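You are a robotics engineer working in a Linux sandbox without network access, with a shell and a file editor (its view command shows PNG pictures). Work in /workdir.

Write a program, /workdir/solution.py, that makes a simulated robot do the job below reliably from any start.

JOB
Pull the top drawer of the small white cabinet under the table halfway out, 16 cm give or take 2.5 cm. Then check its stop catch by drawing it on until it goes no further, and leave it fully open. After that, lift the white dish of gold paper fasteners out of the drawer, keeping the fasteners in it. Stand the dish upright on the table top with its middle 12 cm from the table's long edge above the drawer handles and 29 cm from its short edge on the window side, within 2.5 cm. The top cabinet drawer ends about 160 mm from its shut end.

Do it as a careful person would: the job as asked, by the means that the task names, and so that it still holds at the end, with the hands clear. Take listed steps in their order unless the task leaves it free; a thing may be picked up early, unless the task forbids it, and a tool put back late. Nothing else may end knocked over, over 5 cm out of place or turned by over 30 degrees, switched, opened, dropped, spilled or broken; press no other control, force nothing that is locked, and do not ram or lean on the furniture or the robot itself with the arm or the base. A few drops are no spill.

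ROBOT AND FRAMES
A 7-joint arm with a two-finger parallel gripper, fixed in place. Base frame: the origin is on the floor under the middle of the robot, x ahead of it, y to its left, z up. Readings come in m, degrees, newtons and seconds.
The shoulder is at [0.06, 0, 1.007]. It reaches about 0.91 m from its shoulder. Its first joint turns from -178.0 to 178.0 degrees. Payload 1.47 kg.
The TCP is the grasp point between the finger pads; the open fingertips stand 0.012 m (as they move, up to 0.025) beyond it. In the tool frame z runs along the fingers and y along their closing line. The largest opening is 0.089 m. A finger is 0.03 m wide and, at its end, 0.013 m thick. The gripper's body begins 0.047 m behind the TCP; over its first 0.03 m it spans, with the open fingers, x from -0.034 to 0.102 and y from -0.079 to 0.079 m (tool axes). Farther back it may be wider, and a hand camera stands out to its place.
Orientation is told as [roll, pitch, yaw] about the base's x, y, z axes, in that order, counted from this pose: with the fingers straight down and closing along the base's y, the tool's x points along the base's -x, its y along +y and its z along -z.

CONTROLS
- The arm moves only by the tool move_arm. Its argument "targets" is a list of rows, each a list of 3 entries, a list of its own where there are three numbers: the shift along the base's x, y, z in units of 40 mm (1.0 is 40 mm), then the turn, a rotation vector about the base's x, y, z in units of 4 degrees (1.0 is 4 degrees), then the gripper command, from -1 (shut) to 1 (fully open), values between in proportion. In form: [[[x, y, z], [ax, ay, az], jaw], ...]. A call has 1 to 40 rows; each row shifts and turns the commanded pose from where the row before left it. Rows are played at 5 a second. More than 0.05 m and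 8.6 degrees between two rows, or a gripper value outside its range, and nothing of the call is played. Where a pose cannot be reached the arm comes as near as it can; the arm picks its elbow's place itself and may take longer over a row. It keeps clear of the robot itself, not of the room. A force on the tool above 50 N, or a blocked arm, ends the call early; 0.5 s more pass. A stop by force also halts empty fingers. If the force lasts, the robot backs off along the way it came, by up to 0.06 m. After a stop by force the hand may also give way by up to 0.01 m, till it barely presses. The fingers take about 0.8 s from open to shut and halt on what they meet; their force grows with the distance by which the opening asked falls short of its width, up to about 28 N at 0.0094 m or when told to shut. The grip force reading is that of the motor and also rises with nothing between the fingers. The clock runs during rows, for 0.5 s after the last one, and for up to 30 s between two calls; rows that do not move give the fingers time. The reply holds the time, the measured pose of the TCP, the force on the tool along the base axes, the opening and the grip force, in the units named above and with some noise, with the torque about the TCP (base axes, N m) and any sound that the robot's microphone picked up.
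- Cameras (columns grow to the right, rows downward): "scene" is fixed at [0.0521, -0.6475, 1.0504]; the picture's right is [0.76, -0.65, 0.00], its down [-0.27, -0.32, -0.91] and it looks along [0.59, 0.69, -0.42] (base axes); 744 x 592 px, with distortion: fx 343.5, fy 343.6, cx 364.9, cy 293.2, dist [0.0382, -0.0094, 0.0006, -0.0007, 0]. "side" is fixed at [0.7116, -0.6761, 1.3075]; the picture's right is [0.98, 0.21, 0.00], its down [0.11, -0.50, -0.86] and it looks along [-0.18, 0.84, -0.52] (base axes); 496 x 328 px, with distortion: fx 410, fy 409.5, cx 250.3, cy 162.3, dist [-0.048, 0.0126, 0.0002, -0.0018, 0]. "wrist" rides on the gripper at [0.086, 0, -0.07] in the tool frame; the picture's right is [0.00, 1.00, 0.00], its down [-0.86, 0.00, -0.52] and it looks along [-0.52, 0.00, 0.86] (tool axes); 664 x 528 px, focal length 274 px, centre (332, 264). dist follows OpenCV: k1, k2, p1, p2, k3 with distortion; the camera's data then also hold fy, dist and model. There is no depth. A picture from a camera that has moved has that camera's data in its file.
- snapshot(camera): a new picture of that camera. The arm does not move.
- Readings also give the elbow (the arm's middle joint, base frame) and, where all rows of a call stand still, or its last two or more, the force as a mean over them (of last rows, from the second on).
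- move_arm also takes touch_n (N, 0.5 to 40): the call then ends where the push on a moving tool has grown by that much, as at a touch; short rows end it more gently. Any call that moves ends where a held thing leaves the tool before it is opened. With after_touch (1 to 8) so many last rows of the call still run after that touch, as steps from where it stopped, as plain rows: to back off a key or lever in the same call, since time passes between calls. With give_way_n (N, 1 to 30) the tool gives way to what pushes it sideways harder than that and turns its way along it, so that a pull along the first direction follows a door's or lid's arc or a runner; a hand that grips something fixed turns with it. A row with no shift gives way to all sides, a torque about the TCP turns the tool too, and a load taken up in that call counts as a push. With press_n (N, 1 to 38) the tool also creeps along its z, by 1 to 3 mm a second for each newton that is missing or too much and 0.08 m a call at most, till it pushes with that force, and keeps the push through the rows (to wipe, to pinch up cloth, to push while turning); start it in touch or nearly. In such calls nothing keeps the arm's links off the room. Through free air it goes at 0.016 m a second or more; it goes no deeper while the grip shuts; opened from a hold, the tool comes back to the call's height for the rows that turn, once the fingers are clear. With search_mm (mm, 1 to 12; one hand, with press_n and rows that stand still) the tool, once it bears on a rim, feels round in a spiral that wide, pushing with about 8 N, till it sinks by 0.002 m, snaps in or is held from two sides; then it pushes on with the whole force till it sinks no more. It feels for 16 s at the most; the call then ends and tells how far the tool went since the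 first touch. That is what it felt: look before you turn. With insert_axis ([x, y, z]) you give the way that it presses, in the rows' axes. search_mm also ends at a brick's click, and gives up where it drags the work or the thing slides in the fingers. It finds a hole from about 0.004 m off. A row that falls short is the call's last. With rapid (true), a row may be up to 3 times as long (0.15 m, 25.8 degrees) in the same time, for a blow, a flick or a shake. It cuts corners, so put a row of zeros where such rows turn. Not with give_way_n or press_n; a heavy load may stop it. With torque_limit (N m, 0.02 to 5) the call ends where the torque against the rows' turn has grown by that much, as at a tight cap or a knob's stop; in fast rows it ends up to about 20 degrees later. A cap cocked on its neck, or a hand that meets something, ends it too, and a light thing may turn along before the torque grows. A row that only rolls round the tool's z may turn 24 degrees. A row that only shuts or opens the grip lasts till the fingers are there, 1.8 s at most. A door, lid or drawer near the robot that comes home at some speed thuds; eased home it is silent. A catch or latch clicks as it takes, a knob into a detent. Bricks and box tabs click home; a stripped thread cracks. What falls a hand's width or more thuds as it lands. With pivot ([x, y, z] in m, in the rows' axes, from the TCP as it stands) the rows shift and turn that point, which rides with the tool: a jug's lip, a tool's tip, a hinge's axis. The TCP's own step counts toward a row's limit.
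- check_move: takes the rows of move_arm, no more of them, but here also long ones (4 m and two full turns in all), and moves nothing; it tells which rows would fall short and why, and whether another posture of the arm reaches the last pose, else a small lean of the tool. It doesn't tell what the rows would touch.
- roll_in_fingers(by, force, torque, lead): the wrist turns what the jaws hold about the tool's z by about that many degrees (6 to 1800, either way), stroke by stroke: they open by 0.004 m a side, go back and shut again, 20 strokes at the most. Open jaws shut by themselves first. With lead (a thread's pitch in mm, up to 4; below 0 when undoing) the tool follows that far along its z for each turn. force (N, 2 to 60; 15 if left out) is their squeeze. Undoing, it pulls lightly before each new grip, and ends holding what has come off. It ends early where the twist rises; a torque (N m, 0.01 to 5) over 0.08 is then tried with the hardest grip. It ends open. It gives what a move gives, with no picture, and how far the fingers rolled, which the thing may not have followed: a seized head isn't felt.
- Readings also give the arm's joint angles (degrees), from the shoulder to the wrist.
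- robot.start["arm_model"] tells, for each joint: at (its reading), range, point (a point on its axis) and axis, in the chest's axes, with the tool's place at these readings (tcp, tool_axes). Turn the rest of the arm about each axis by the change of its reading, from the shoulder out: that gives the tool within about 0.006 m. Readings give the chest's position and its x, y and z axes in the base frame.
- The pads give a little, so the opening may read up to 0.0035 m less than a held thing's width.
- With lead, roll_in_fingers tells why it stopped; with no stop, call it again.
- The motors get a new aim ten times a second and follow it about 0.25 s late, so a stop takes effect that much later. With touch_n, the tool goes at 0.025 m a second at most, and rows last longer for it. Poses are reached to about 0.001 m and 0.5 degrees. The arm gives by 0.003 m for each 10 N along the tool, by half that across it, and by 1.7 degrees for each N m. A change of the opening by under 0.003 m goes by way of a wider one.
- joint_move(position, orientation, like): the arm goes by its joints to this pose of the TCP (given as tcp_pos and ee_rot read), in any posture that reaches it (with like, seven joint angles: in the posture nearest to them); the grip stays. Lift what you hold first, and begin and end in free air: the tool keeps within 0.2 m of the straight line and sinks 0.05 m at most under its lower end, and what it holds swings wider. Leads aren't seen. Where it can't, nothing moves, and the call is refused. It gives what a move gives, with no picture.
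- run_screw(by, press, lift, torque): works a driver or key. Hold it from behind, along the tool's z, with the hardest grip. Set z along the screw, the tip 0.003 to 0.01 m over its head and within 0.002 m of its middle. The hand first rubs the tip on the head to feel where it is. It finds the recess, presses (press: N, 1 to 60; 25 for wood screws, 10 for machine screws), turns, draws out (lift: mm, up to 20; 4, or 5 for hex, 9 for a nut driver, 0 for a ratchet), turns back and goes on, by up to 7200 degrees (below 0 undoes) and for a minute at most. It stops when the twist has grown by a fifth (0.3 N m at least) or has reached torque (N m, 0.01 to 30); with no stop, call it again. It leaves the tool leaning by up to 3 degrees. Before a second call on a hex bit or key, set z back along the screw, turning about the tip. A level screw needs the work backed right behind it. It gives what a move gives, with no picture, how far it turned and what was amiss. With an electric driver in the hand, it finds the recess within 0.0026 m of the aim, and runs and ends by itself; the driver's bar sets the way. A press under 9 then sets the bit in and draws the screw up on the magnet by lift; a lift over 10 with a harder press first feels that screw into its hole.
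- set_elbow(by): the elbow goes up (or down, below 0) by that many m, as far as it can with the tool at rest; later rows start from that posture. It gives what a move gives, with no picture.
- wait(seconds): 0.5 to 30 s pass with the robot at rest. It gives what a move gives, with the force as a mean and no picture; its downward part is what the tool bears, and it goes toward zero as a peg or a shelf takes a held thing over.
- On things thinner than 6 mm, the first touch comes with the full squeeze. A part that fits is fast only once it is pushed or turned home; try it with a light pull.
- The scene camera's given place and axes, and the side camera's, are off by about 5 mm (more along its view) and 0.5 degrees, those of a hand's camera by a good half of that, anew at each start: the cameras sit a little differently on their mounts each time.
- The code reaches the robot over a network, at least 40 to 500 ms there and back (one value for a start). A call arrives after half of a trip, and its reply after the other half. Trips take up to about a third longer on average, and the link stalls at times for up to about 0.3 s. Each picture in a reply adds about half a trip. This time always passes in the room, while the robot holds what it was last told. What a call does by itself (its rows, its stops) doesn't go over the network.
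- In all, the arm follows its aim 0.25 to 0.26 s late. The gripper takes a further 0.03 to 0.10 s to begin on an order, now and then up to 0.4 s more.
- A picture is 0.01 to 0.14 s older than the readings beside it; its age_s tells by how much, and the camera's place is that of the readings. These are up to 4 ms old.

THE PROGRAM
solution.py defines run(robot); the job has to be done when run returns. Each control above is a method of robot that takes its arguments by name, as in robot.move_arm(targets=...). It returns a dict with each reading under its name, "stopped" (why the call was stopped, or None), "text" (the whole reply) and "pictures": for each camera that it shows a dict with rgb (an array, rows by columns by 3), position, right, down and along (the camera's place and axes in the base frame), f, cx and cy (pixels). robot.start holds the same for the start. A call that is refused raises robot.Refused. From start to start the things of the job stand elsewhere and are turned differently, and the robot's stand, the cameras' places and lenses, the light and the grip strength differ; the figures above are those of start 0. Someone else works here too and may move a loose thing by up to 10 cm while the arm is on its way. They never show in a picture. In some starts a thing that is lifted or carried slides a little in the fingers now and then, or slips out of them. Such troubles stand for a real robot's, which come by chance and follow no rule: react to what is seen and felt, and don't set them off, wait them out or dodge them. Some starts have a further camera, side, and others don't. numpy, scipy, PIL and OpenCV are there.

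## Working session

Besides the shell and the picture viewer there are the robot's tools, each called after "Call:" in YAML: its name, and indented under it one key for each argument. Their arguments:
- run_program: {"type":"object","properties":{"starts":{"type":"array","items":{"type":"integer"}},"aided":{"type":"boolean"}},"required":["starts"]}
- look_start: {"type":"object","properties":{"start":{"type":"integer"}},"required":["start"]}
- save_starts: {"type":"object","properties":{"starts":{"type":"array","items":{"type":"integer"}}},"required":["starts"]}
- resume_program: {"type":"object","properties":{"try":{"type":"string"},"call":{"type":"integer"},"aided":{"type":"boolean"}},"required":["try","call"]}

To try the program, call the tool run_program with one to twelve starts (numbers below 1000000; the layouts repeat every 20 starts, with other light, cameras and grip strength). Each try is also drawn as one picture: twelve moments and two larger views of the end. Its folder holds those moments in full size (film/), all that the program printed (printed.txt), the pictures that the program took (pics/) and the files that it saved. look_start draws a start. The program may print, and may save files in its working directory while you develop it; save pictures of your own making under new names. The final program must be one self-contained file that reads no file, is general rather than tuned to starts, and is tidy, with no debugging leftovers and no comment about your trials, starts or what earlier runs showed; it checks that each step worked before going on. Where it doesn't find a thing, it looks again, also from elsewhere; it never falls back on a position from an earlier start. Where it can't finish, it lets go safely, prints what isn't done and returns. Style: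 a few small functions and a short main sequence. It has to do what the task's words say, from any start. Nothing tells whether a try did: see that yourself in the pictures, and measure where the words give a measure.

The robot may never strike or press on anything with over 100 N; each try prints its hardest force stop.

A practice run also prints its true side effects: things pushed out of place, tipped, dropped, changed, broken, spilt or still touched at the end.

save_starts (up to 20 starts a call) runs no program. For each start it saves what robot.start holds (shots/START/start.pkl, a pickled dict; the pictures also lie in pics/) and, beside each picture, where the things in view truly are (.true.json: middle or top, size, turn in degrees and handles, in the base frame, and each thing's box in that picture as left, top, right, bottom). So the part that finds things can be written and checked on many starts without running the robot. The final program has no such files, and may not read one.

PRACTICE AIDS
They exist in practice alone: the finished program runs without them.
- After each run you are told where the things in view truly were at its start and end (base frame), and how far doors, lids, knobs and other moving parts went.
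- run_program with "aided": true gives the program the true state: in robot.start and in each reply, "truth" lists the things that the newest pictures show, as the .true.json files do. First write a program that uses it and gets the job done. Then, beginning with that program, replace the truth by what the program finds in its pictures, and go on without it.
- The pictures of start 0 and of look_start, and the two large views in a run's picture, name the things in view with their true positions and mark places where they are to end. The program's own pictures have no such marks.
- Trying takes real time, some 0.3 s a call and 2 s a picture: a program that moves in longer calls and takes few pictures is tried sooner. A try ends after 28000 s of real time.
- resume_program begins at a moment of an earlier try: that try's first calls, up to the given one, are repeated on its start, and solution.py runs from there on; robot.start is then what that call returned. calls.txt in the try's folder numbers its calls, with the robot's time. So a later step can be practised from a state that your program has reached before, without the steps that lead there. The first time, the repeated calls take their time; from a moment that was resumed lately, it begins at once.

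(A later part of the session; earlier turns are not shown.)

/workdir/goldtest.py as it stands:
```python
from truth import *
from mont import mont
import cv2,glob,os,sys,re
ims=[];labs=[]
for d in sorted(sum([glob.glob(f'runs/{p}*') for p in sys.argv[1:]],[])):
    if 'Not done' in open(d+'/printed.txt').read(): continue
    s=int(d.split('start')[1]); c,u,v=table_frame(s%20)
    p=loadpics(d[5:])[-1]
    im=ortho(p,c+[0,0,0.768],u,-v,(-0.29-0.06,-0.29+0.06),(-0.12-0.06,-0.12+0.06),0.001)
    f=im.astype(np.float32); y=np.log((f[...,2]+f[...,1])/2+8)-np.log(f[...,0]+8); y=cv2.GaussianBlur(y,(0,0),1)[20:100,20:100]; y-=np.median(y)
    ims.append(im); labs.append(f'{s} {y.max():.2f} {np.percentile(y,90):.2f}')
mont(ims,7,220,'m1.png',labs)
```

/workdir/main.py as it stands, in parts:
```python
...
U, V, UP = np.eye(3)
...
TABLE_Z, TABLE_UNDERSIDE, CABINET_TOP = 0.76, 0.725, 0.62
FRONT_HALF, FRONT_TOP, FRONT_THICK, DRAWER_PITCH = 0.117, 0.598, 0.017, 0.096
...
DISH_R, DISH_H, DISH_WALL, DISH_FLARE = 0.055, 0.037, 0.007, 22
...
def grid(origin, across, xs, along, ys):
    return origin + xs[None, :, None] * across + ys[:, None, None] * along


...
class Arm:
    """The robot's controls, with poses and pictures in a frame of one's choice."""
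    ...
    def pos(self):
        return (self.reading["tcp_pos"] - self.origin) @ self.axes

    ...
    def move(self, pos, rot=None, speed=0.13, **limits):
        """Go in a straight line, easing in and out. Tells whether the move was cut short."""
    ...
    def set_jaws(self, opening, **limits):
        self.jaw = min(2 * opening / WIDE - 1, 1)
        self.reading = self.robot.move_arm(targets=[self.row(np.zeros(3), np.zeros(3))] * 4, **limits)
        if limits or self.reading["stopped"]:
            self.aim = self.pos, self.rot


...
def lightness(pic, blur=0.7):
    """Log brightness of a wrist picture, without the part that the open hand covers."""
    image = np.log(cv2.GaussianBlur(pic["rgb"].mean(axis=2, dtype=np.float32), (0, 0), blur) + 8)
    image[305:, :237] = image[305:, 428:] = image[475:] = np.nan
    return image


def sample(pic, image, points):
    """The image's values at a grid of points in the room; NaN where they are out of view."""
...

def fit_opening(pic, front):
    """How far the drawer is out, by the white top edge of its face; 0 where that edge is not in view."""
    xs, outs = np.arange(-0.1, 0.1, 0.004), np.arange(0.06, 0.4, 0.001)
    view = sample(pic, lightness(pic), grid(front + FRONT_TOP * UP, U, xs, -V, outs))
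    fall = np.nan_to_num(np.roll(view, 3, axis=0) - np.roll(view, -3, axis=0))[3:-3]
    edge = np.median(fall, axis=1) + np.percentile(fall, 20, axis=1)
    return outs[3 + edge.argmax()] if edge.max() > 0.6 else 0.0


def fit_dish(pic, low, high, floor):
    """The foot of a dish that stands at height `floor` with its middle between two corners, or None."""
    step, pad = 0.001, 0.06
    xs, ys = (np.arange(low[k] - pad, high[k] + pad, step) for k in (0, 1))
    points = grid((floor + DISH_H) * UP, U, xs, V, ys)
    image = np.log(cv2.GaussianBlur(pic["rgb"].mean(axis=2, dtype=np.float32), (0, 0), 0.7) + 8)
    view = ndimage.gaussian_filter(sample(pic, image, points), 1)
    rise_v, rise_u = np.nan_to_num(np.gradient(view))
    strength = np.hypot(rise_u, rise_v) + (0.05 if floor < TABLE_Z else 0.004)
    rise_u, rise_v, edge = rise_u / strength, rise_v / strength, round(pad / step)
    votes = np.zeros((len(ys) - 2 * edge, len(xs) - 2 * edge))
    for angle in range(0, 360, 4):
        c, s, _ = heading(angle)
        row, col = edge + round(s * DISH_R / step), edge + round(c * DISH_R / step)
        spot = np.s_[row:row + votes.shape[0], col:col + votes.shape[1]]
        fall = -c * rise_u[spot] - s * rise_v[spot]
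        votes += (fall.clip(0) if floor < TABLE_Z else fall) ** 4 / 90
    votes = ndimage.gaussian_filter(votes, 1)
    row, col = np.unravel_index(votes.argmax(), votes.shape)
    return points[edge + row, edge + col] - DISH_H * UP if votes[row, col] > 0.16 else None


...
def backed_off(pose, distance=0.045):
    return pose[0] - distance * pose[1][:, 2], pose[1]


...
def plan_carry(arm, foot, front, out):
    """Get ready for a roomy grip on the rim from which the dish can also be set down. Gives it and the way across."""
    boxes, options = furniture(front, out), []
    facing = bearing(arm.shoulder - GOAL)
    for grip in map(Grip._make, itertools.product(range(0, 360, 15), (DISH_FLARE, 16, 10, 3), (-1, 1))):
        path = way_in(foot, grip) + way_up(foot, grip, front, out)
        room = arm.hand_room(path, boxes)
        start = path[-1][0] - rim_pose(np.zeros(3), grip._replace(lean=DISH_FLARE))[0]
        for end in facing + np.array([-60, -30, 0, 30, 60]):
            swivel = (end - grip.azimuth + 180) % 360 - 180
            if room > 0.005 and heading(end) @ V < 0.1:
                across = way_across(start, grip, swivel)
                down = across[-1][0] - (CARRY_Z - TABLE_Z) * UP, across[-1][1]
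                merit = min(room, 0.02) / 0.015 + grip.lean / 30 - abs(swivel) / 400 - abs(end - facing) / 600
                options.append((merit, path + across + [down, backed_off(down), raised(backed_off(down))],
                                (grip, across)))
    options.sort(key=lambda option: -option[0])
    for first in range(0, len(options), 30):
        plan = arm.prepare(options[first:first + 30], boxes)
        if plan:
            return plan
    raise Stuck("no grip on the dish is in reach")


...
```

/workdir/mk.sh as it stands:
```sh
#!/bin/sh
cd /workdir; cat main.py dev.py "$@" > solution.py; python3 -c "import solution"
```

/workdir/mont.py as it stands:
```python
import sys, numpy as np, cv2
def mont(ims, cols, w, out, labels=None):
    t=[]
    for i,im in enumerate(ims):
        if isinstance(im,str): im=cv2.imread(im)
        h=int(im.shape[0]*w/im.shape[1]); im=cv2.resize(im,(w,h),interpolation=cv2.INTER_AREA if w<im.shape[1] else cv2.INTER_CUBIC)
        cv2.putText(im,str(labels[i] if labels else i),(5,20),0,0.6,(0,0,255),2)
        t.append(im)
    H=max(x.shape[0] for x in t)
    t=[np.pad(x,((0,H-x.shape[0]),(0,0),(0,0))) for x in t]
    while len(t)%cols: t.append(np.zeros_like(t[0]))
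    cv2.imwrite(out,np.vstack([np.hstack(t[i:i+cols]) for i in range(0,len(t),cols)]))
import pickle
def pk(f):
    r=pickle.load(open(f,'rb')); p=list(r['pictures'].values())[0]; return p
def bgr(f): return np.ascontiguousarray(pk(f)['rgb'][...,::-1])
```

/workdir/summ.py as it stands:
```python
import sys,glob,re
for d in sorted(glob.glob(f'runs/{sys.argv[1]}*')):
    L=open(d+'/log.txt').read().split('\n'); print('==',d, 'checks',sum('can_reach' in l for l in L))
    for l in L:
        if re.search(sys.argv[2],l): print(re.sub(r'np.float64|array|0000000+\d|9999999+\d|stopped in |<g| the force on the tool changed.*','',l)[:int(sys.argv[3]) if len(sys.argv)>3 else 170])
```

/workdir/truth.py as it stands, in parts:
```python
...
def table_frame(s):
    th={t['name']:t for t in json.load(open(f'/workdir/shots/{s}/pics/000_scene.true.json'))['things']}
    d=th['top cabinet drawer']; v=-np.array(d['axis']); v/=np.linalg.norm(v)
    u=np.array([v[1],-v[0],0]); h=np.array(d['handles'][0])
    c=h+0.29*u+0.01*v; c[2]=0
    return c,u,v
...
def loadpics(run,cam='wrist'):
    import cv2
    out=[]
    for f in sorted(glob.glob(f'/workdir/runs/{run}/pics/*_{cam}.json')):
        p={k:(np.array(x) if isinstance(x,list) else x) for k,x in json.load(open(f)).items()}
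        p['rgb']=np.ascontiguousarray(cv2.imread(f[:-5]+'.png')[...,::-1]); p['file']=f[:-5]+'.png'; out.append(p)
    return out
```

```bash
cd /workdir && python3 goldtest.py 017; for s in 40 53 49; do python3 summ.py 017_start$s 'jaws<take_dish|carry_dish|fit_dish|plan_carry ->|<set_down' 175 | sed 's/ q\[[^]]*\]//' | grep -v 'w0.03.*/0\.[0-9]'; done
```

```text
== runs/017_start40 checks 6
   fit_dish -> [-0.293      -0.20222579  0.515     ]
   plan_carry -> Grip(azimuth=150, lean=3, side=-1)
   fit_dish -> None
   fit_dish -> [-0.293      -0.20222579  0.515     ]
   plan_carry -> Grip(azimuth=120, lean=22, side=-1)
   fit_dish -> [-0.289      -0.20922579  0.515     ]
72 set_jaws<take_dish<move_dish t165.6 p[-0.3151, -0.1636, 0.5549] F[0.5, 0.1, 0.8] w0.0063/27.8  
73 move<carry_dish<move_dish t166.9 p[-0.3149, -0.1577, 0.5804] F[-0.6, -0.2, -2.1] w0.0063/27.8  
74 move<carry_dish<move_dish t170.4 p[-0.3154, -0.1488, 0.8345] F[-0.1, 0.3, -1.4] w0.0059/27.6  
75 move<carry_dish<move_dish t172.5 p[-0.3102, -0.0378, 0.8346] F[-0.7, 0.1, -1.3] w0.0059/27.2  
76 move<carry_dish<move_dish t174.7 p[-0.2896, 0.0658, 0.8349] F[0.3, -0.3, -1.0] w0.0059/27.6  
77 move<set_down<s t177.3 p[-0.2898, 0.0664, 0.807] F[-0.3, -0.8, 0.3] w0.0059/27.1 {'touch_n': 2.5} row 9:
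78 move<set_down<s t178.5 p[-0.2894, 0.0672, 0.8067] F[0.4, -0.0, -0.6] w0.0059/27.6 {'touch_n': 2.5} row 3:
79 set_jaws<set_down<s t180.4 p[-0.2889, 0.0664, 0.807] F[0.3, -1.0, 0.0] w0.0279/0.0  
80 move<set_down<s t182.4 p[-0.3067, 0.0664, 0.8476] F[0.3, 0.4, 0.0] w0.0279/0.0  
   fit_dish -> None
   fit_dish -> [-0.233  0.067  0.76 ]
   plan_carry -> Grip(azimuth=240, lean=22, side=-1)
   fit_dish -> [-0.234  0.068  0.76 ]
97 set_jaws<take_dish<move_dish t214.3 p[-0.2594, 0.0237, 0.8003] F[-0.1, -0.5, -0.5] w0.0074/27.2  
98 move<carry_dish<move_dish t215.6 p[-0.2599, 0.0236, 0.8253] F[-0.4, 0.4, -1.1] w0.0074/27.2  
99 move<carry_dish<move_dish t217.0 p[-0.2595, 0.0224, 0.835] F[-0.7, -0.4, -1.0] w0.0074/27.8  
100 move<carry_dish<move_dish t218.3 p[-0.2855, 0.0477, 0.8348] F[0.1, -0.0, -1.6] w0.0074/27.8  
101 move<carry_dish<move_dish t219.7 p[-0.3124, 0.0734, 0.8348] F[-0.1, -0.5, -0.3] w0.0074/27.5  
102 move<set_down<s t222.6 p[-0.3134, 0.0735, 0.7991] F[-0.4, -0.2, -1.3] w0.0074/27.6 {'touch_n': 2.5} row 11:
103 set_jaws<set_down<s t224.5 p[-0.3121, 0.0738, 0.7994] F[-0.0, -0.4, -0.5] w0.0282/0.1  
104 move<set_down<s t226.4 p[-0.3199, 0.0587, 0.8416] F[-0.6, 0.0, 0.2] w0.0282/0.0  
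   fit_dish -> None
   fit_dish -> [-0.289  0.124  0.76 ]
== runs/017_start53 checks 6
   fit_dish -> [-0.287      -0.07908678  0.515     ]
   plan_carry -> Grip(azimuth=315, lean=3, side=1)
   fit_dish -> None
   fit_dish -> [-0.287      -0.07808678  0.515     ]
   plan_carry -> Grip(azimuth=285, lean=22, side=1)
   fit_dish -> [-0.286      -0.08208678  0.515     ]
72 set_jaws<take_dish<move_dish t166.9 p[-0.2742, -0.1328, 0.5549] F[0.0, 0.7, 0.9] w0.0066/28.1  
73 move<carry_dish<move_dish t168.2 p[-0.2737, -0.147, 0.5794] F[-1.3, 0.4, -1.0] w0.0066/27.7  
74 move<carry_dish<move_dish t171.8 p[-0.273, -0.159, 0.834] F[0.8, -0.1, -0.8] w0.0066/28.1  
75 move<carry_dish<move_dish t174.3 p[-0.3106, -0.0164, 0.8344] F[0.2, -0.5, -2.0] w0.0066/27.8  
76 move<carry_dish<move_dish t176.8 p[-0.3471, 0.1254, 0.8328] F[0.8, -0.2, -1.6] w0.0066/27.7  
77 move<set_down<s t179.8 p[-0.3474, 0.1253, 0.7998] F[0.7, 0.4, -0.1] w0.0066/28.0 {'touch_n': 2.5} row 11:
78 set_jaws<set_down<s t181.6 p[-0.3483, 0.1244, 0.7996] F[-0.1, 1.1, 0.5] w0.0283/0.0  
79 move<set_down<s t183.5 p[-0.3449, 0.1069, 0.8418] F[-0.1, 0.1, -0.3] w0.0283/0.1  
   fit_dish -> None
   fit_dish -> [-0.351  0.177  0.76 ]
   plan_carry -> Grip(azimuth=240, lean=22, side=-1)
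   fit_dish -> [-0.357  0.174  0.76 ]
96 set_jaws<take_dish<move_dish t216.4 p[-0.3838, 0.1311, 0.8001] F[0.4, -0.0, 0.8] w0.007/27.6  
97 move<carry_dish<move_dish t217.8 p[-0.3855, 0.1321, 0.825] F[0.1, -0.1, -1.9] w0.007/28.1  
98 move<carry_dish<move_dish t219.1 p[-0.3839, 0.1309, 0.8346] F[-0.7, -0.7, -1.4] w0.007/28.1  
99 move<carry_dish<move_dish t220.6 p[-0.3473, 0.1035, 0.8355] F[-0.6, 0.8, -0.9] w0.007/28.0  
100 move<carry_dish<move_dish t222.3 p[-0.3168, 0.0744, 0.8348] F[-0.4, -0.4, -0.9] w0.0063/27.9  
101 move<set_down<s t224.9 p[-0.3153, 0.0763, 0.8069] F[-0.4, -0.8, 0.7] w0.0063/27.8 {'touch_n': 2.5} row 10:
102 move<set_down<s t226.1 p[-0.3162, 0.0754, 0.8067] F[-0.5, 0.1, 0.4] w0.0063/28.1 {'touch_n': 2.5} row 2:
103 set_jaws<set_down<s t228.0 p[-0.3165, 0.0753, 0.8065] F[-0.2, -1.2, -0.4] w0.0281/0.0  
104 move<set_down<s t230.1 p[-0.3235, 0.0602, 0.8466] F[0.1, 0.0, -0.5] w0.0281/0.0  
   fit_dish -> None
   fit_dish -> [-0.287  0.12   0.76 ]
== runs/017_start49 checks 8
   fit_dish -> [-0.29       -0.11422579  0.515     ]
   plan_carry -> Grip(azimuth=315, lean=3, side=1)
   fit_dish -> None
   fit_dish -> [-0.29       -0.11422579  0.515     ]
   plan_carry -> Grip(azimuth=240, lean=10, side=-1)
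   fit_dish -> [-0.287      -0.11922579  0.515     ]
72 set_jaws<take_dish<move_dish t183.9 p[-0.3114, -0.1613, 0.56] F[-0.7, -0.6, 6.3] w0.009/28.5  
73 move<carry_dish<move_dish t185.6 p[-0.315, -0.1635, 0.5801] F[0.0, -0.1, -0.6] w0.0067/27.5  
74 move<carry_dish<move_dish t189.3 p[-0.314, -0.1639, 0.8344] F[-0.4, 0.5, -0.4] w0.0067/27.9  
75 move<carry_dish<move_dish t192.1 p[-0.2854, -0.0255, 0.8342] F[0.4, 0.9, -0.2] w0.0067/27.9  
76 move<carry_dish<move_dish t194.7 p[-0.2545, 0.1073, 0.8346] F[-0.1, -1.2, -1.1] w0.0067/27.8  
77 move<set_down<s t197.8 p[-0.2547, 0.107, 0.8002] F[0.2, 0.2, 0.8] w0.0067/27.7 {'touch_n': 2.5} row 11:
78 set_jaws<set_down<s t199.9 p[-0.254, 0.106, 0.8002] F[0.1, 0.8, -0.2] w0.0283/0.0  
79 move<set_down<s t202.2 p[-0.2612, 0.0919, 0.8423] F[0.4, 0.4, 0.8] w0.0283/0.1  
   fit_dish -> None
   fit_dish -> [-0.234  0.155  0.76 ]
   plan_carry -> Grip(azimuth=240, lean=22, side=-1)
   fit_dish -> [-0.235  0.148  0.76 ]
125 set_jaws<take_dish<move_dish t308.1 p[-0.2603, 0.103, 0.8018] F[1.4, 0.9, 1.9] w0.0066/28.3  
126 move<carry_dish<move_dish t309.7 p[-0.2622, 0.1023, 0.8262] F[0.9, 0.1, -1.5] w0.0066/28.1  
127 move<carry_dish<move_dish t311.2 p[-0.2609, 0.1032, 0.8358] F[0.0, -0.6, -1.5] w0.0066/28.2  
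128 move<carry_dish<move_dish t312.7 p[-0.2857, 0.0917, 0.8356] F[-0.3, -0.4, -2.3] w0.0066/28.0  
129 move<carry_dish<move_dish t314.2 p[-0.3097, 0.0722, 0.835] F[-0.1, 0.3, -0.5] w0.0066/27.5  
130 move<set_down<s t317.3 p[-0.3111, 0.0729, 0.8019] F[-0.5, -0.1, 0.3] w0.0066/28.2 {'touch_n': 2.5} row 11:
131 set_jaws<set_down<s t319.4 p[-0.3108, 0.0726, 0.8019] F[0.7, 0.0, -0.5] w0.0285/0.2  
132 move<set_down<s t321.6 p[-0.3171, 0.0567, 0.8432] F[-0.1, 0.1, 0.2] w0.0285/0.1  
   fit_dish -> None
   fit_dish -> [-0.293  0.123  0.76 ]
```

View /workdir/m1.png

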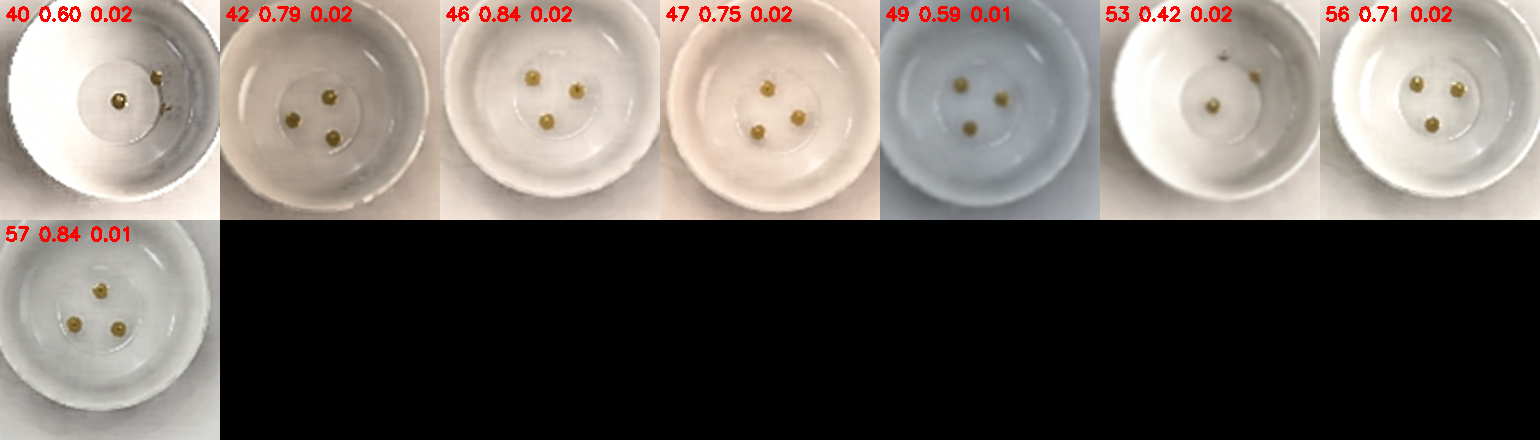

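```bash
cd /workdir && grep -n "look<" runs/017_start40/log.txt | tail -9 | cut -c1-200; cat > probe.py <<'E'


def run(robot):
    arm = Arm(robot)
    c = np.array([0.785, 0.191, 0]); 
    arm.jaw = -1.0
    def show(tag):
        r = robot.snapshot(camera="wrist")
        print(tag, np.round(arm.pos, 4), arm.reading["gripper_width"], [(np.round(t["centre"], 4).tolist(), t["tilt"]) for t in r["truth"] if t["name"] in ("bead dish", "paper fastener")])
    show("carried")
    for _ in range(2):
        arm.move(np.append(arm.pos[:2], TABLE_Z + DISH_H - 0.008), speed=0.02, touch_n=2.5)
        show("touch")
    arm.set_jaws(0.028); show("open")
    arm.move(*backed_off(arm.aim), speed=0.05); show("back")
E
cat main.py probe.py > solution.py
```

```text
85:69 look<take_dish<move_dish [([-0.293, -0.208, 0.534], 0), ([-0.301, -0.196, 0.528], 0), ([-0.281, -0.207, 0.528], 0), ([-0.301, -0.22, 0.528], 0)]
101:84 look<look_from<move_dish []
104:86 look<find_dish<f []
107:88 look<find_dish<f [([-0.235, 0.064, 0.778], 0), ([-0.233, 0.064, 0.772], 0), ([-0.211, 0.075, 0.772], 0)]
115:94 look<take_dish<move_dish [([-0.235, 0.064, 0.778], 0), ([-0.233, 0.064, 0.772], 0), ([-0.208, 0.056, 0.772], 0), ([-0.211, 0.075, 0.772], 0)]
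130:108 look<look_from<move_dish []
133:110 look<find_dish<f []
136:112 look<find_dish<f [([-0.289, 0.12, 0.778], 0), ([-0.289, 0.12, 0.772], 0), ([-0.268, 0.133, 0.772], 0)]
139:113 look<move_dish [([-0.289, 0.12, 0.778], 0), ([-0.289, 0.12, 0.772], 0), ([-0.268, 0.133, 0.772], 0)]
```

Call:
resume_program:
  try: "017_start40"
  call: 76
  aided: true

```text
start 40: the program ran to its end; ended at 183 s after 9 calls; force stops 2, the hardest at 62 N; side effects: none; picture: runs/018_start40/film.png
truly, at the start (base frame, m): top cabinet drawer middle [0.776, 0.267, 0.537], slid to 0.0 (shut 0.0, open 0.315); right front of the table top [0.785, 0.191, 0.76], turned -45.0 degrees
truly, at the end (base frame, m): top cabinet drawer middle [0.553, 0.044, 0.537], slid to 0.315 (shut 0.0, open 0.315); bead dish middle [0.537, 0.04, 0.534], turned -42.0 degrees; right front of the table top [0.785, 0.191, 0.76], turned -45.0 degrees; eraser middle [0.919, 0.085, 0.766], turned 25.0 degrees; stud pot middle [0.746, 0.486, 0.769], turned -45.0 degrees; gift tag middle [0.887, 0.414, 0.761], turned -39.0 degrees; stud pot lid middle [0.821, 0.483, 0.764], turned -45.0 degrees
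truly, parts that move: top cabinet drawer slides from 0 (shut) to 315 (open) mm: 0 at the start, 0 to 315 on the way, 315 at the end; embossing folder turns from 0 (shut) to 100 (open) degrees: -0 at the start, -0 to -0 on the way, -0 at the end; press bed slides from 0 (shut) to 172 (open) mm: 0 at the start, 0 to 0 on the way, 0 at the end; second cabinet drawer slides from 0 (shut) to 315 (open) mm: 0 at the start, 0 to 0 on the way, 0 at the end; third cabinet drawer slides from 0 (shut) to 315 (open) mm: 0 at the start, 0 to 0 on the way, 0 at the end; fourth cabinet drawer slides from 0 (shut) to 315 (open) mm: 0 at the start, 0 to 0 on the way, 0 at the end; fifth cabinet drawer slides from 0 (shut) to 315 (open) mm: 0 at the start, 0 to 0 on the way, 0 at the end
carried [0.6034 0.0942 0.6835] 0.0 [([0.537, 0.04, 0.534], 0)]
touch [0.604  0.0933 0.7895] 0.0 [([0.537, 0.04, 0.534], 0), ([0.537, 0.03, 0.528], 0), ([0.53, 0.024, 0.528], 0)]
touch [0.6059 0.0922 0.7891] 0.0 [([0.537, 0.04, 0.534], 0), ([0.537, 0.03, 0.528], 0), ([0.53, 0.024, 0.528], 0)]
open [0.6059 0.0923 0.7894] 0.0279 [([0.537, 0.04, 0.534], 0), ([0.537, 0.03, 0.528], 0), ([0.53, 0.024, 0.528], 0)]
back [0.598  0.1058 0.8307] 0.0279 [([0.537, 0.04, 0.534], 0)]
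```

```bash
cd /workdir && for s in 49 42; do python3 summ.py 017_start$s '.' 210 | awk '/fit_dish -> \[.*0.76/{c++} c==1' | cut -c1-200 | sed 's/ F\[[^]]*\]//' | head -42; done
```

```text
   fit_dish -> [-0.234  0.155  0.76 ]
117 swing<prepare<plan_carry t294.6 p[-0.2682, 0.096, 0.9798] w0.0888/0.1 q[-8, 24, 32, 94, -21, 44, -72]  
118 can_reach<prepare<plan_carry every row is in reach
   plan_carry -> Grip(azimuth=240, lean=22, side=-1)
119 set_jaws<take_dish<move_dish t297.4 p[-0.2684, 0.0957, 0.9795] w0.0337/0.1 q[-8, 24, 32, 95, -21, 44, -72]  
120 move<travel<take_dish t299.4 p[-0.2684, 0.0952, 0.8913] w0.0337/0.0 q[-5, 30, 28, 101, -27, 32, -67]  
121 move<travel<take_dish t300.9 p[-0.2677, 0.0948, 0.8408] w0.0337/0.0 q[-3, 34, 24, 102, -32, 27, -64]  
122 look<take_dish<move_dish [([-0.232, 0.154, 0.778], 0), ([-0.237, 0.143, 0.772], 0), ([-0.239, 0.168, 0.772], 0), ([-0.218, 0.156, 0.772], 0)]
   fit_dish -> [-0.217  0.163  0.76 ]
117 swing<prepare<plan_carry t265.8 p[-0.2507, 0.1047, 0.9801] w0.0889/0.0 q[39, 12, -20, 109, 3, 38, -86]  
118 can_reach<prepare<plan_carry every row is in reach
   plan_carry -> Grip(azimuth=240, lean=22, side=-1)
119 set_jaws<take_dish<move_dish t268.3 p[-0.2513, 0.1042, 0.98] w0.0337/0.0 q[39, 12, -19, 109, 3, 38, -86]  
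120 move<travel<take_dish t270.1 p[-0.2523, 0.1027, 0.8897] w0.0337/0.3 q[37, 19, -17, 116, 6, 25, -89]  
121 move<travel<take_dish t271.5 p[-0.2515, 0.103, 0.8405] w0.0337/0.0 q[34, 24, -14, 117, 9, 18, -90]  
122 look<take_dish<move_dish [([-0.213, 0.166, 0.778], 0), ([-0.227, 0.164, 0.772], 0), ([-0.207, 0.152, 0.772], 0), ([-0.206, 0.174, 0.772], 0)]
```

```bash
cd /workdir && for s in 49 42; do python3 summ.py 017_start$s '.' 210 | awk '/^5[0-9] /{c=1} /^7[0-9] /{c=1} c==1' | cut -c1-150 | sed 's/ F\[[^]]*\]//' | grep -E '^([0-9]+ (swing<prepare|can_reach|look<take)|   )' | head -40; echo; done; wc -l runs/017_start49/log.txt; cut -c1-60 runs/017_start49/log.txt | sed -n 100,125p
```

```text
50 swing<prepare<plan_carry t134.6 p[-0.2548, -0.17, 0.9798] w0.0889/0.0 q[24, -6, -22, 121, 1, 65, 2]  
51 can_reach<prepare<plan_carry every row is in reach
   plan_carry -> Grip(azimuth=315, lean=3, side=1)
55 look<take_dish<move_dish [([-0.286, -0.117, 0.534], 0), ([-0.274, -0.117, 0.528], 0), ([-0.295, -0.129, 0.528], 0), ([-0.295, -0.105, 0.528], 0)]
   fit_dish -> None
   fit_opening -> 0.312
   fit_dish -> [-0.29       -0.11422579  0.515     ]
64 swing<prepare<plan_carry t168.4 p[-0.3186, -0.1632, 0.9799] w0.089/0.1 q[21, -20, -11, 137, -4, 53, -92]  
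65 can_reach<prepare<plan_carry every row is in reach
   plan_carry -> Grip(azimuth=240, lean=10, side=-1)
69 look<take_dish<move_dish [([-0.286, -0.117, 0.534], 0), ([-0.295, -0.129, 0.528], 0), ([-0.295, -0.105, 0.528], 0), ([-0.274, -0.117, 0.528], 0)]
   fit_dish -> [-0.287      -0.11922579  0.515     ]
   fit_opening -> 0.259
84 swing<prepare<plan_pull t214.7 p[-0.2882, -0.1401, 0.9791] w0.0886/0.1 q[-27, -23, 24, 147, 70, 43, -7]  
85 can_reach<prepare<plan_pull every row is in reach
   plan_pull -> (45, 1, (0.012, 0.315))
   fit_opening -> 0.308
   pull_drawer -> ((0.308), False)
98 swing<prepare<plan_pull t248.1 p[-0.2883, -0.1398, 0.9797] w0.089/0.1 q[-1, -21, 1, 148, 62, 35, -3]  
99 can_reach<prepare<plan_pull every row is in reach
   plan_pull -> (45, 1, (0.012, 0.315))
   fit_opening -> 0.311
   pull_drawer -> ((0.31146406163993956), True)
   fit_dish -> None
   fit_dish -> [-0.234  0.155  0.76 ]
117 swing<prepare<plan_carry t294.6 p[-0.2682, 0.096, 0.9798] w0.0888/0.1 q[-8, 24, 32, 94, -21, 44, -72]  
118 can_reach<prepare<plan_carry every row is in reach
   plan_carry -> Grip(azimuth=240, lean=22, side=-1)
122 look<take_dish<move_dish [([-0.232, 0.154, 0.778], 0), ([-0.237, 0.143, 0.772], 0), ([-0.239, 0.168, 0.772], 0), ([-0.218, 0.156, 0.772], 0)]
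   fit_dish -> [-0.235  0.148  0.76 ]
   fit_opening -> 0.312
   fit_dish -> None
   fit_dish -> [-0.293  0.123  0.76 ]
   shows_gold -> False
   shows_gold -> True

50 swing<prepare<plan_carry t119.7 p[-0.2629, -0.1708, 0.9799] w0.0888/0.0 q[-1, -22, -1, 138, 11, 63, 8]  
51 can_reach<prepare<plan_carry every row is in reach
   plan_carry -> Grip(azimuth=300, lean=10, side=1)
55 look<take_dish<move_dish [([-0.288, -0.18, 0.534], 0), ([-0.277, -0.18, 0.528], 0), ([-0.296, -0.169, 0.528], 0), ([-0.296, -0.193, 0.528], 0)]
   fit_dish -> None
   fit_opening -> 0.314
   fit_dish -> [-0.293      -0.18058866  0.515     ]
64 swing<prepare<plan_carry t151.4 p[-0.3241, -0.1262, 0.9799] w0.0882/0.0 q[43, -13, -19, 127, -17, 77, 46]  
65 can_reach<prepare<plan_carry every row is in reach
   plan_carry -> Grip(azimuth=120, lean=16, side=-1)
69 look<take_dish<move_dish [([-0.288, -0.18, 0.534], 0), ([-0.296, -0.169, 0.528], 0), ([-0.296, -0.193, 0.528], 0), ([-0.277, -0.18, 0.528], 0)]
   fit_dish -> [-0.292      -0.17958866  0.515     ]
   fit_opening -> 0.261
84 swing<prepare<plan_pull t193.6 p[-0.2858, -0.1399, 0.98] w0.089/0.0 q[4, -12, 8, 126, -4, 74, 58]  
85 can_reach<prepare<plan_pull every row is in reach
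   plan_pull -> (-10, 1, (0.017, 0.315))
   fit_opening -> 0.314
   pull_drawer -> ((0.314), False)
98 swing<prepare<plan_pull t223.7 p[-0.2858, -0.1401, 0.9801] w0.0883/0.1 q[7, -12, 5, 126, -5, 74, 58]  
99 can_reach<prepare<plan_pull every row is in reach
   plan_pull -> (-10, 1, (0.017, 0.315))
   fit_opening -> 0.313
   pull_drawer -> ((0.314423767831293), True)
   fit_dish -> None
   fit_dish -> [-0.217  0.163  0.76 ]
117 swing<prepare<plan_carry t265.8 p[-0.2507, 0.1047, 0.9801] w0.0889/0.0 q[39, 12, -20, 109, 3, 38, -86]  
118 can_reach<prepare<plan_carry every row is in reach
   plan_carry -> Grip(azimuth=240, lean=22, side=-1)
122 look<take_dish<move_dish [([-0.213, 0.166, 0.778], 0), ([-0.227, 0.164, 0.772], 0), ([-0.207, 0.152, 0.772], 0), ([-0.206, 0.174, 0.772], 0)]
   fit_dish -> [-0.215  0.162  0.76 ]
   fit_opening -> 0.314
   fit_dish -> None
   fit_dish -> [-0.293  0.12   0.76 ]
   shows_gold -> False
   shows_gold -> True

174 runs/017_start49/log.txt
83 look<look_from<move_dish []
   fit_opening -> 0.2590000000000002
84 swing<prepare<plan_pull t214.7 p[-0.2882, -0.1401, 0.9791
85 can_reach<prepare<plan_pull every row is in reach
   plan_pull -> (45, 1, (0.012, 0.315))
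86 set_jaws<pull_drawer<g t217.5 p[-0.2883, -0.1398, 0.9795]
87 move<travel<pull_drawer t221.0 p[-0.2875, -0.2342, 0.7198
88 move<travel<pull_drawer t223.9 p[-0.2908, -0.3001, 0.5973
89 move<pull_drawer<g t225.3 p[-0.2908, -0.3006, 0.599] F[-0
90 set_jaws<pull_drawer<g t227.6 p[-0.2925, -0.301, 0.6095] 
91 set_jaws<pull_drawer<g t229.8 p[-0.2921, -0.3011, 0.6099]
92 move<travel<pull_drawer t231.8 p[-0.2929, -0.3349, 0.6403
93 move<travel<pull_drawer t233.9 p[-0.2929, -0.2618, 0.7191
94 move<travel<pull_drawer t237.6 p[-0.2933, -0.1401, 0.9808
95 set_jaws<pull_drawer<g t239.9 p[-0.2933, -0.1404, 0.9806]
96 swing<look_from<pull_drawer t242.5 p[-0.2885, -0.1403, 0.
97 look<look_from<pull_drawer []
   fit_opening -> 0.3080000000000002
   pull_drawer -> (np.float64(0.3080000000000002), False)
98 swing<prepare<plan_pull t248.1 p[-0.2883, -0.1398, 0.9797
99 can_reach<prepare<plan_pull every row is in reach
   plan_pull -> (45, 1, (0.012, 0.315))
100 set_jaws<pull_drawer<g t251.0 p[-0.2882, -0.1399, 0.9796
101 move<travel<pull_drawer t254.6 p[-0.2885, -0.2841, 0.720
102 move<travel<pull_drawer t256.9 p[-0.289, -0.3575, 0.5861
103 move<pull_drawer<g t259.6 p[-0.2885, -0.3248, 0.5561] F[
```

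```bash
cd /workdir && grep -n "^8[23] " runs/017_start49/log.txt runs/017_start42/log.txt | cut -c1-190; ls runs/017_start49/pics | grep png | tr '\n' ' '; sed -n 1,60p truth.py; cat mont.py
```

```text
runs/017_start49/log.txt:99:82 swing<look_from<move_dish t209.4 p[-0.2889, -0.1398, 0.9799] F[-0.0, 0.3, -0.2] w0.0886/0.1 q[36, -6, -27, 120, -3, 65, -34]  
runs/017_start49/log.txt:100:83 look<look_from<move_dish []
runs/017_start42/log.txt:99:82 swing<look_from<move_dish t189.3 p[-0.2861, -0.1401, 0.9802] F[-0.0, -0.7, 0.4] w0.089/0.1 q[35, -20, -23, 133, -8, 66, -29]  
runs/017_start42/log.txt:100:83 look<look_from<move_dish []
000_scene.png 000_side.png 000_wrist.png 002_wrist.png 005_wrist.png 007_wrist.png 010_wrist.png 015_wrist.png 039_wrist.png 061_wrist.png 063_wrist.png 065_wrist.png 073_wrist.png 080_wrist.png 082_wrist.png 089_wrist.png 106_wrist.png 123_wrist.png 140_wrist.png 142_wrist.png 144_wrist.png 151_wrist.png 167_wrist.png 169_wrist.png 171_wrist.png 172_wrist.png import json,pickle,numpy as np,glob
def table_frame(s):
    th={t['name']:t for t in json.load(open(f'/workdir/shots/{s}/pics/000_scene.true.json'))['things']}
    d=th['top cabinet drawer']; v=-np.array(d['axis']); v/=np.linalg.norm(v)
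    u=np.array([v[1],-v[0],0]); h=np.array(d['handles'][0])
    c=h+0.29*u+0.01*v; c[2]=0
    return c,u,v
def ray(p,px):
    px=np.asarray(px,float)
    return np.array(p['along'])+np.outer((px[...,0].ravel()-p['cx'])/p['f'],p['right'])+np.outer((px[...,1].ravel()-p['cy'])/p['f'],p['down'])
def onplane(p,px,n,d):
    r=ray(p,px); o=np.array(p['position']); t=(d-o@n)/(r@n); return o+r*t[:,None]
def proj(p,P):
    d=np.asarray(P)-p['position']; z=d@p['along']; return np.stack([p['cx']+p['f']*(d@p['right'])/z,p['cy']+p['f']*(d@p['down'])/z],-1)
def ortho(p,o,a,b,ra,rb,res):
    import cv2
    A,B=np.meshgrid(np.arange(*ra,res),np.arange(*rb,res))
    q=proj(p,o+A[...,None]*a+B[...,None]*b).astype(np.float32)
    return cv2.remap(np.ascontiguousarray(p['rgb'][...,::-1]),q[...,0],q[...,1],cv2.INTER_CUBIC)
def loadpics(run,cam='wrist'):
    import cv2
    out=[]
    for f in sorted(glob.glob(f'/workdir/runs/{run}/pics/*_{cam}.json')):
        p={k:(np.array(x) if isinstance(x,list) else x) for k,x in json.load(open(f)).items()}
        p['rgb']=np.ascontiguousarray(cv2.imread(f[:-5]+'.png')[...,::-1]); p['file']=f[:-5]+'.png'; out.append(p)
    return out
import sys, numpy as np, cv2
def mont(ims, cols, w, out, labels=None):
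    t=[]
    for i,im in enumerate(ims):
        if isinstance(im,str): im=cv2.imread(im)
        h=int(im.shape[0]*w/im.shape[1]); im=cv2.resize(im,(w,h),interpolation=cv2.INTER_AREA if w<im.shape[1] else cv2.INTER_CUBIC)
        cv2.putText(im,str(labels[i] if labels else i),(5,20),0,0.6,(0,0,255),2)
        t.append(im)
    H=max(x.shape[0] for x in t)
    t=[np.pad(x,((0,H-x.shape[0]),(0,0),(0,0))) for x in t]
    while len(t)%cols: t.append(np.zeros_like(t[0]))
    cv2.imwrite(out,np.vstack([np.hstack(t[i:i+cols]) for i in range(0,len(t),cols)]))
import pickle
def pk(f):
    r=pickle.load(open(f,'rb')); p=list(r['pictures'].values())[0]; return p
def bgr(f): return np.ascontiguousarray(pk(f)['rgb'][...,::-1])
```

```bash
cd /workdir && python3 - <<'E'
from mont import mont
mont(['runs/017_start49/pics/106_wrist.png','runs/017_start49/pics/080_wrist.png'],2,664,'m1.png',['49 after placing','49 before'])
E
```

```text
(no output)
```

View /workdir/m1.png

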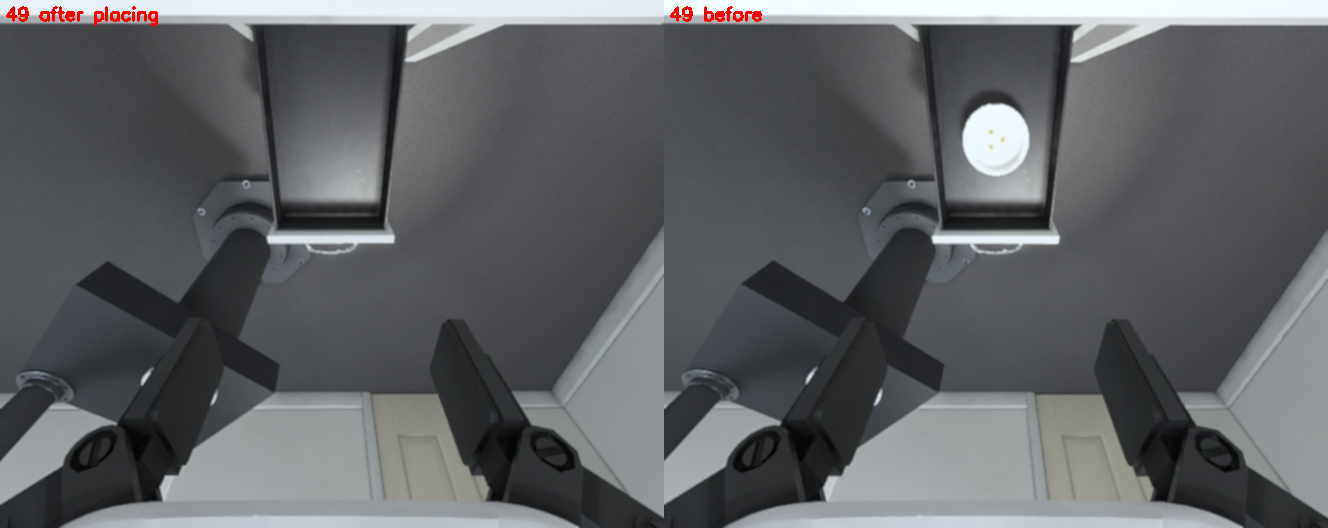

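```bash
cd /workdir && cat > opentest.py <<'E'
import glob, sys, pickle, os
from truth import *
import main as M
from main import *
def perchpics():
    out=[]
    for d in sorted(sum([glob.glob(f'runs/{p}*') for p in sys.argv[1:]],[])):
        s=int(d.split('start')[1]); c,u,v=table_frame(s%20); A=np.column_stack([u,v,[0,0,1]])
        for p in loadpics(d[5:]):
            p['position']=(p['position']-c)@A
            for k in ('right','down','along'): p[k]=p[k]@A
            if abs(p['position'][2]-1.05)<.01 and abs(p['position'][0]+.29)<.08 and p['along'][1]<-.4 and abs(p['along'][0])<.1: out.append(p)
    return out
P=perchpics(); print(len(P))
front=np.array([-.29,.028,0])
def prof(p,half,log,pc,wm,du=0):
    xs, outs = np.arange(-half, half+.001, 0.004), np.arange(0.06, 0.4, 0.001)
    view = sample(p, lightness(p), grid(front + du*U+ FRONT_TOP * UP, U, xs, -V, outs))
    if not log: view=np.exp(view)/100
    fall = np.nan_to_num(np.roll(view, 3, axis=0) - np.roll(view, -3, axis=0))[3:-3]
    return outs[3:-3], wm*np.median(fall, axis=1) + np.percentile(fall, pc, axis=1)
for half,log,pc,wm in [(0.1,1,20,1),(0.112,1,20,0),(0.112,1,15,0),(0.112,0,20,0),(0.112,0,15,0),(0.112,0,25,0),(0.1,0,20,1)]:
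    T=[];F=[]
    for p in P:
      for du in (-.005,0,.005):
        o,e=prof(p,half,log,pc,wm,du)
        cand=[(e[np.abs(o-t)<.01].max(),t) for t in (.115,.16,.315)]; t,at=max(cand)
        T.append(t); F.append(e[np.abs(o-at)>.013].max())
    T,F=np.array(T),np.array(F); k=(F/T).argmax()
    print(half,log,pc,wm,'true min %.2f false max %.2f worst ratio %.2f'%(T.min(),F.max(),(F/T).max()),P[k//3]['file'][14:],P[T.argmin()//3]['file'][14:])
E
python3 opentest.py 012 013 016 017
```

```text
250
0.1 1 20 1 true min 0.01 false max 1.71 worst ratio 201.88 012_start9/pics/060_wrist.png 012_start9/pics/060_wrist.png
0.112 1 20 0 true min -0.00 false max 0.84 worst ratio 5241.85 012_start9/pics/060_wrist.png 012_start9/pics/060_wrist.png
0.112 1 15 0 true min -0.00 false max 0.79 worst ratio 286.31 012_start7/pics/096_wrist.png 012_start9/pics/060_wrist.png
0.112 0 20 0 true min -0.00 false max 1.48 worst ratio 10836.24 012_start9/pics/060_wrist.png 012_start9/pics/060_wrist.png
0.112 0 15 0 true min -0.00 false max 1.41 worst ratio 527.69 012_start7/pics/096_wrist.png 012_start9/pics/060_wrist.png
0.112 0 25 0 true min 0.00 false max 1.49 worst ratio 794.47 012_start9/pics/060_wrist.png 012_start9/pics/060_wrist.png
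0.1 0 20 1 true min 0.01 false max 2.99 worst ratio 412.77 012_start9/pics/060_wrist.png 012_start9/pics/060_wrist.png
```

```bash
cd /workdir && python3 opentest.py 013 016 017
```

```text
208
0.1 1 20 1 true min 1.04 false max 1.44 worst ratio 1.03 017_start49/pics/106_wrist.png 016_start29/pics/060_wrist.png
0.112 1 20 0 true min 0.49 false max 0.36 worst ratio 0.55 017_start49/pics/106_wrist.png 016_start29/pics/060_wrist.png
0.112 1 15 0 true min 0.47 false max 0.17 worst ratio 0.23 017_start42/pics/124_wrist.png 016_start29/pics/060_wrist.png
0.112 0 20 0 true min 0.85 false max 0.37 worst ratio 0.30 017_start46/pics/038_wrist.png 017_start49/pics/123_wrist.png
0.112 0 15 0 true min 0.82 false max 0.36 worst ratio 0.29 017_start46/pics/038_wrist.png 017_start49/pics/123_wrist.png
0.112 0 25 0 true min 0.86 false max 0.40 worst ratio 0.33 017_start46/pics/038_wrist.png 017_start49/pics/123_wrist.png
0.1 0 20 1 true min 1.75 false max 1.01 worst ratio 0.45 017_start49/pics/106_wrist.png 017_start49/pics/123_wrist.png
```

```bash
cd /workdir && python3 - <<'E'
s=open('main.py').read()
old=s[s.index('def fit_opening'):s.index('def fit_dish')]
new='''def fit_opening(pic, front):
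    """How far the drawer is out, by the white top edge of its face, which is wider than the tray; 0 if not in view."""
    xs, outs = (FRONT_HALF - 0.005) * np.linspace(-1, 1, 57), np.arange(0.06, 0.4, 0.001)
    view = sample(pic, lightness(pic), grid(front + FRONT_TOP * UP, U, xs, -V, outs))
    fall = np.nan_to_num(np.roll(view, 3, axis=0) - np.roll(view, -3, axis=0))[3:-3]
    edge = np.percentile(fall, 15, axis=1)
    return outs[3 + edge.argmax()] if edge.max() > 0.28 else 0.0


'''
s=s.replace(old,new)
open('main.py','w').write(s)
E
./mk.sh && sed -i 's/(DISH_FLARE, 16, 10, 3)/(3,)/' solution.py && grep -n '(3,), (-1' solution.py
```

```text
602:    for grip in map(Grip._make, itertools.product(range(0, 360, 15), (3,), (-1, 1))):
```

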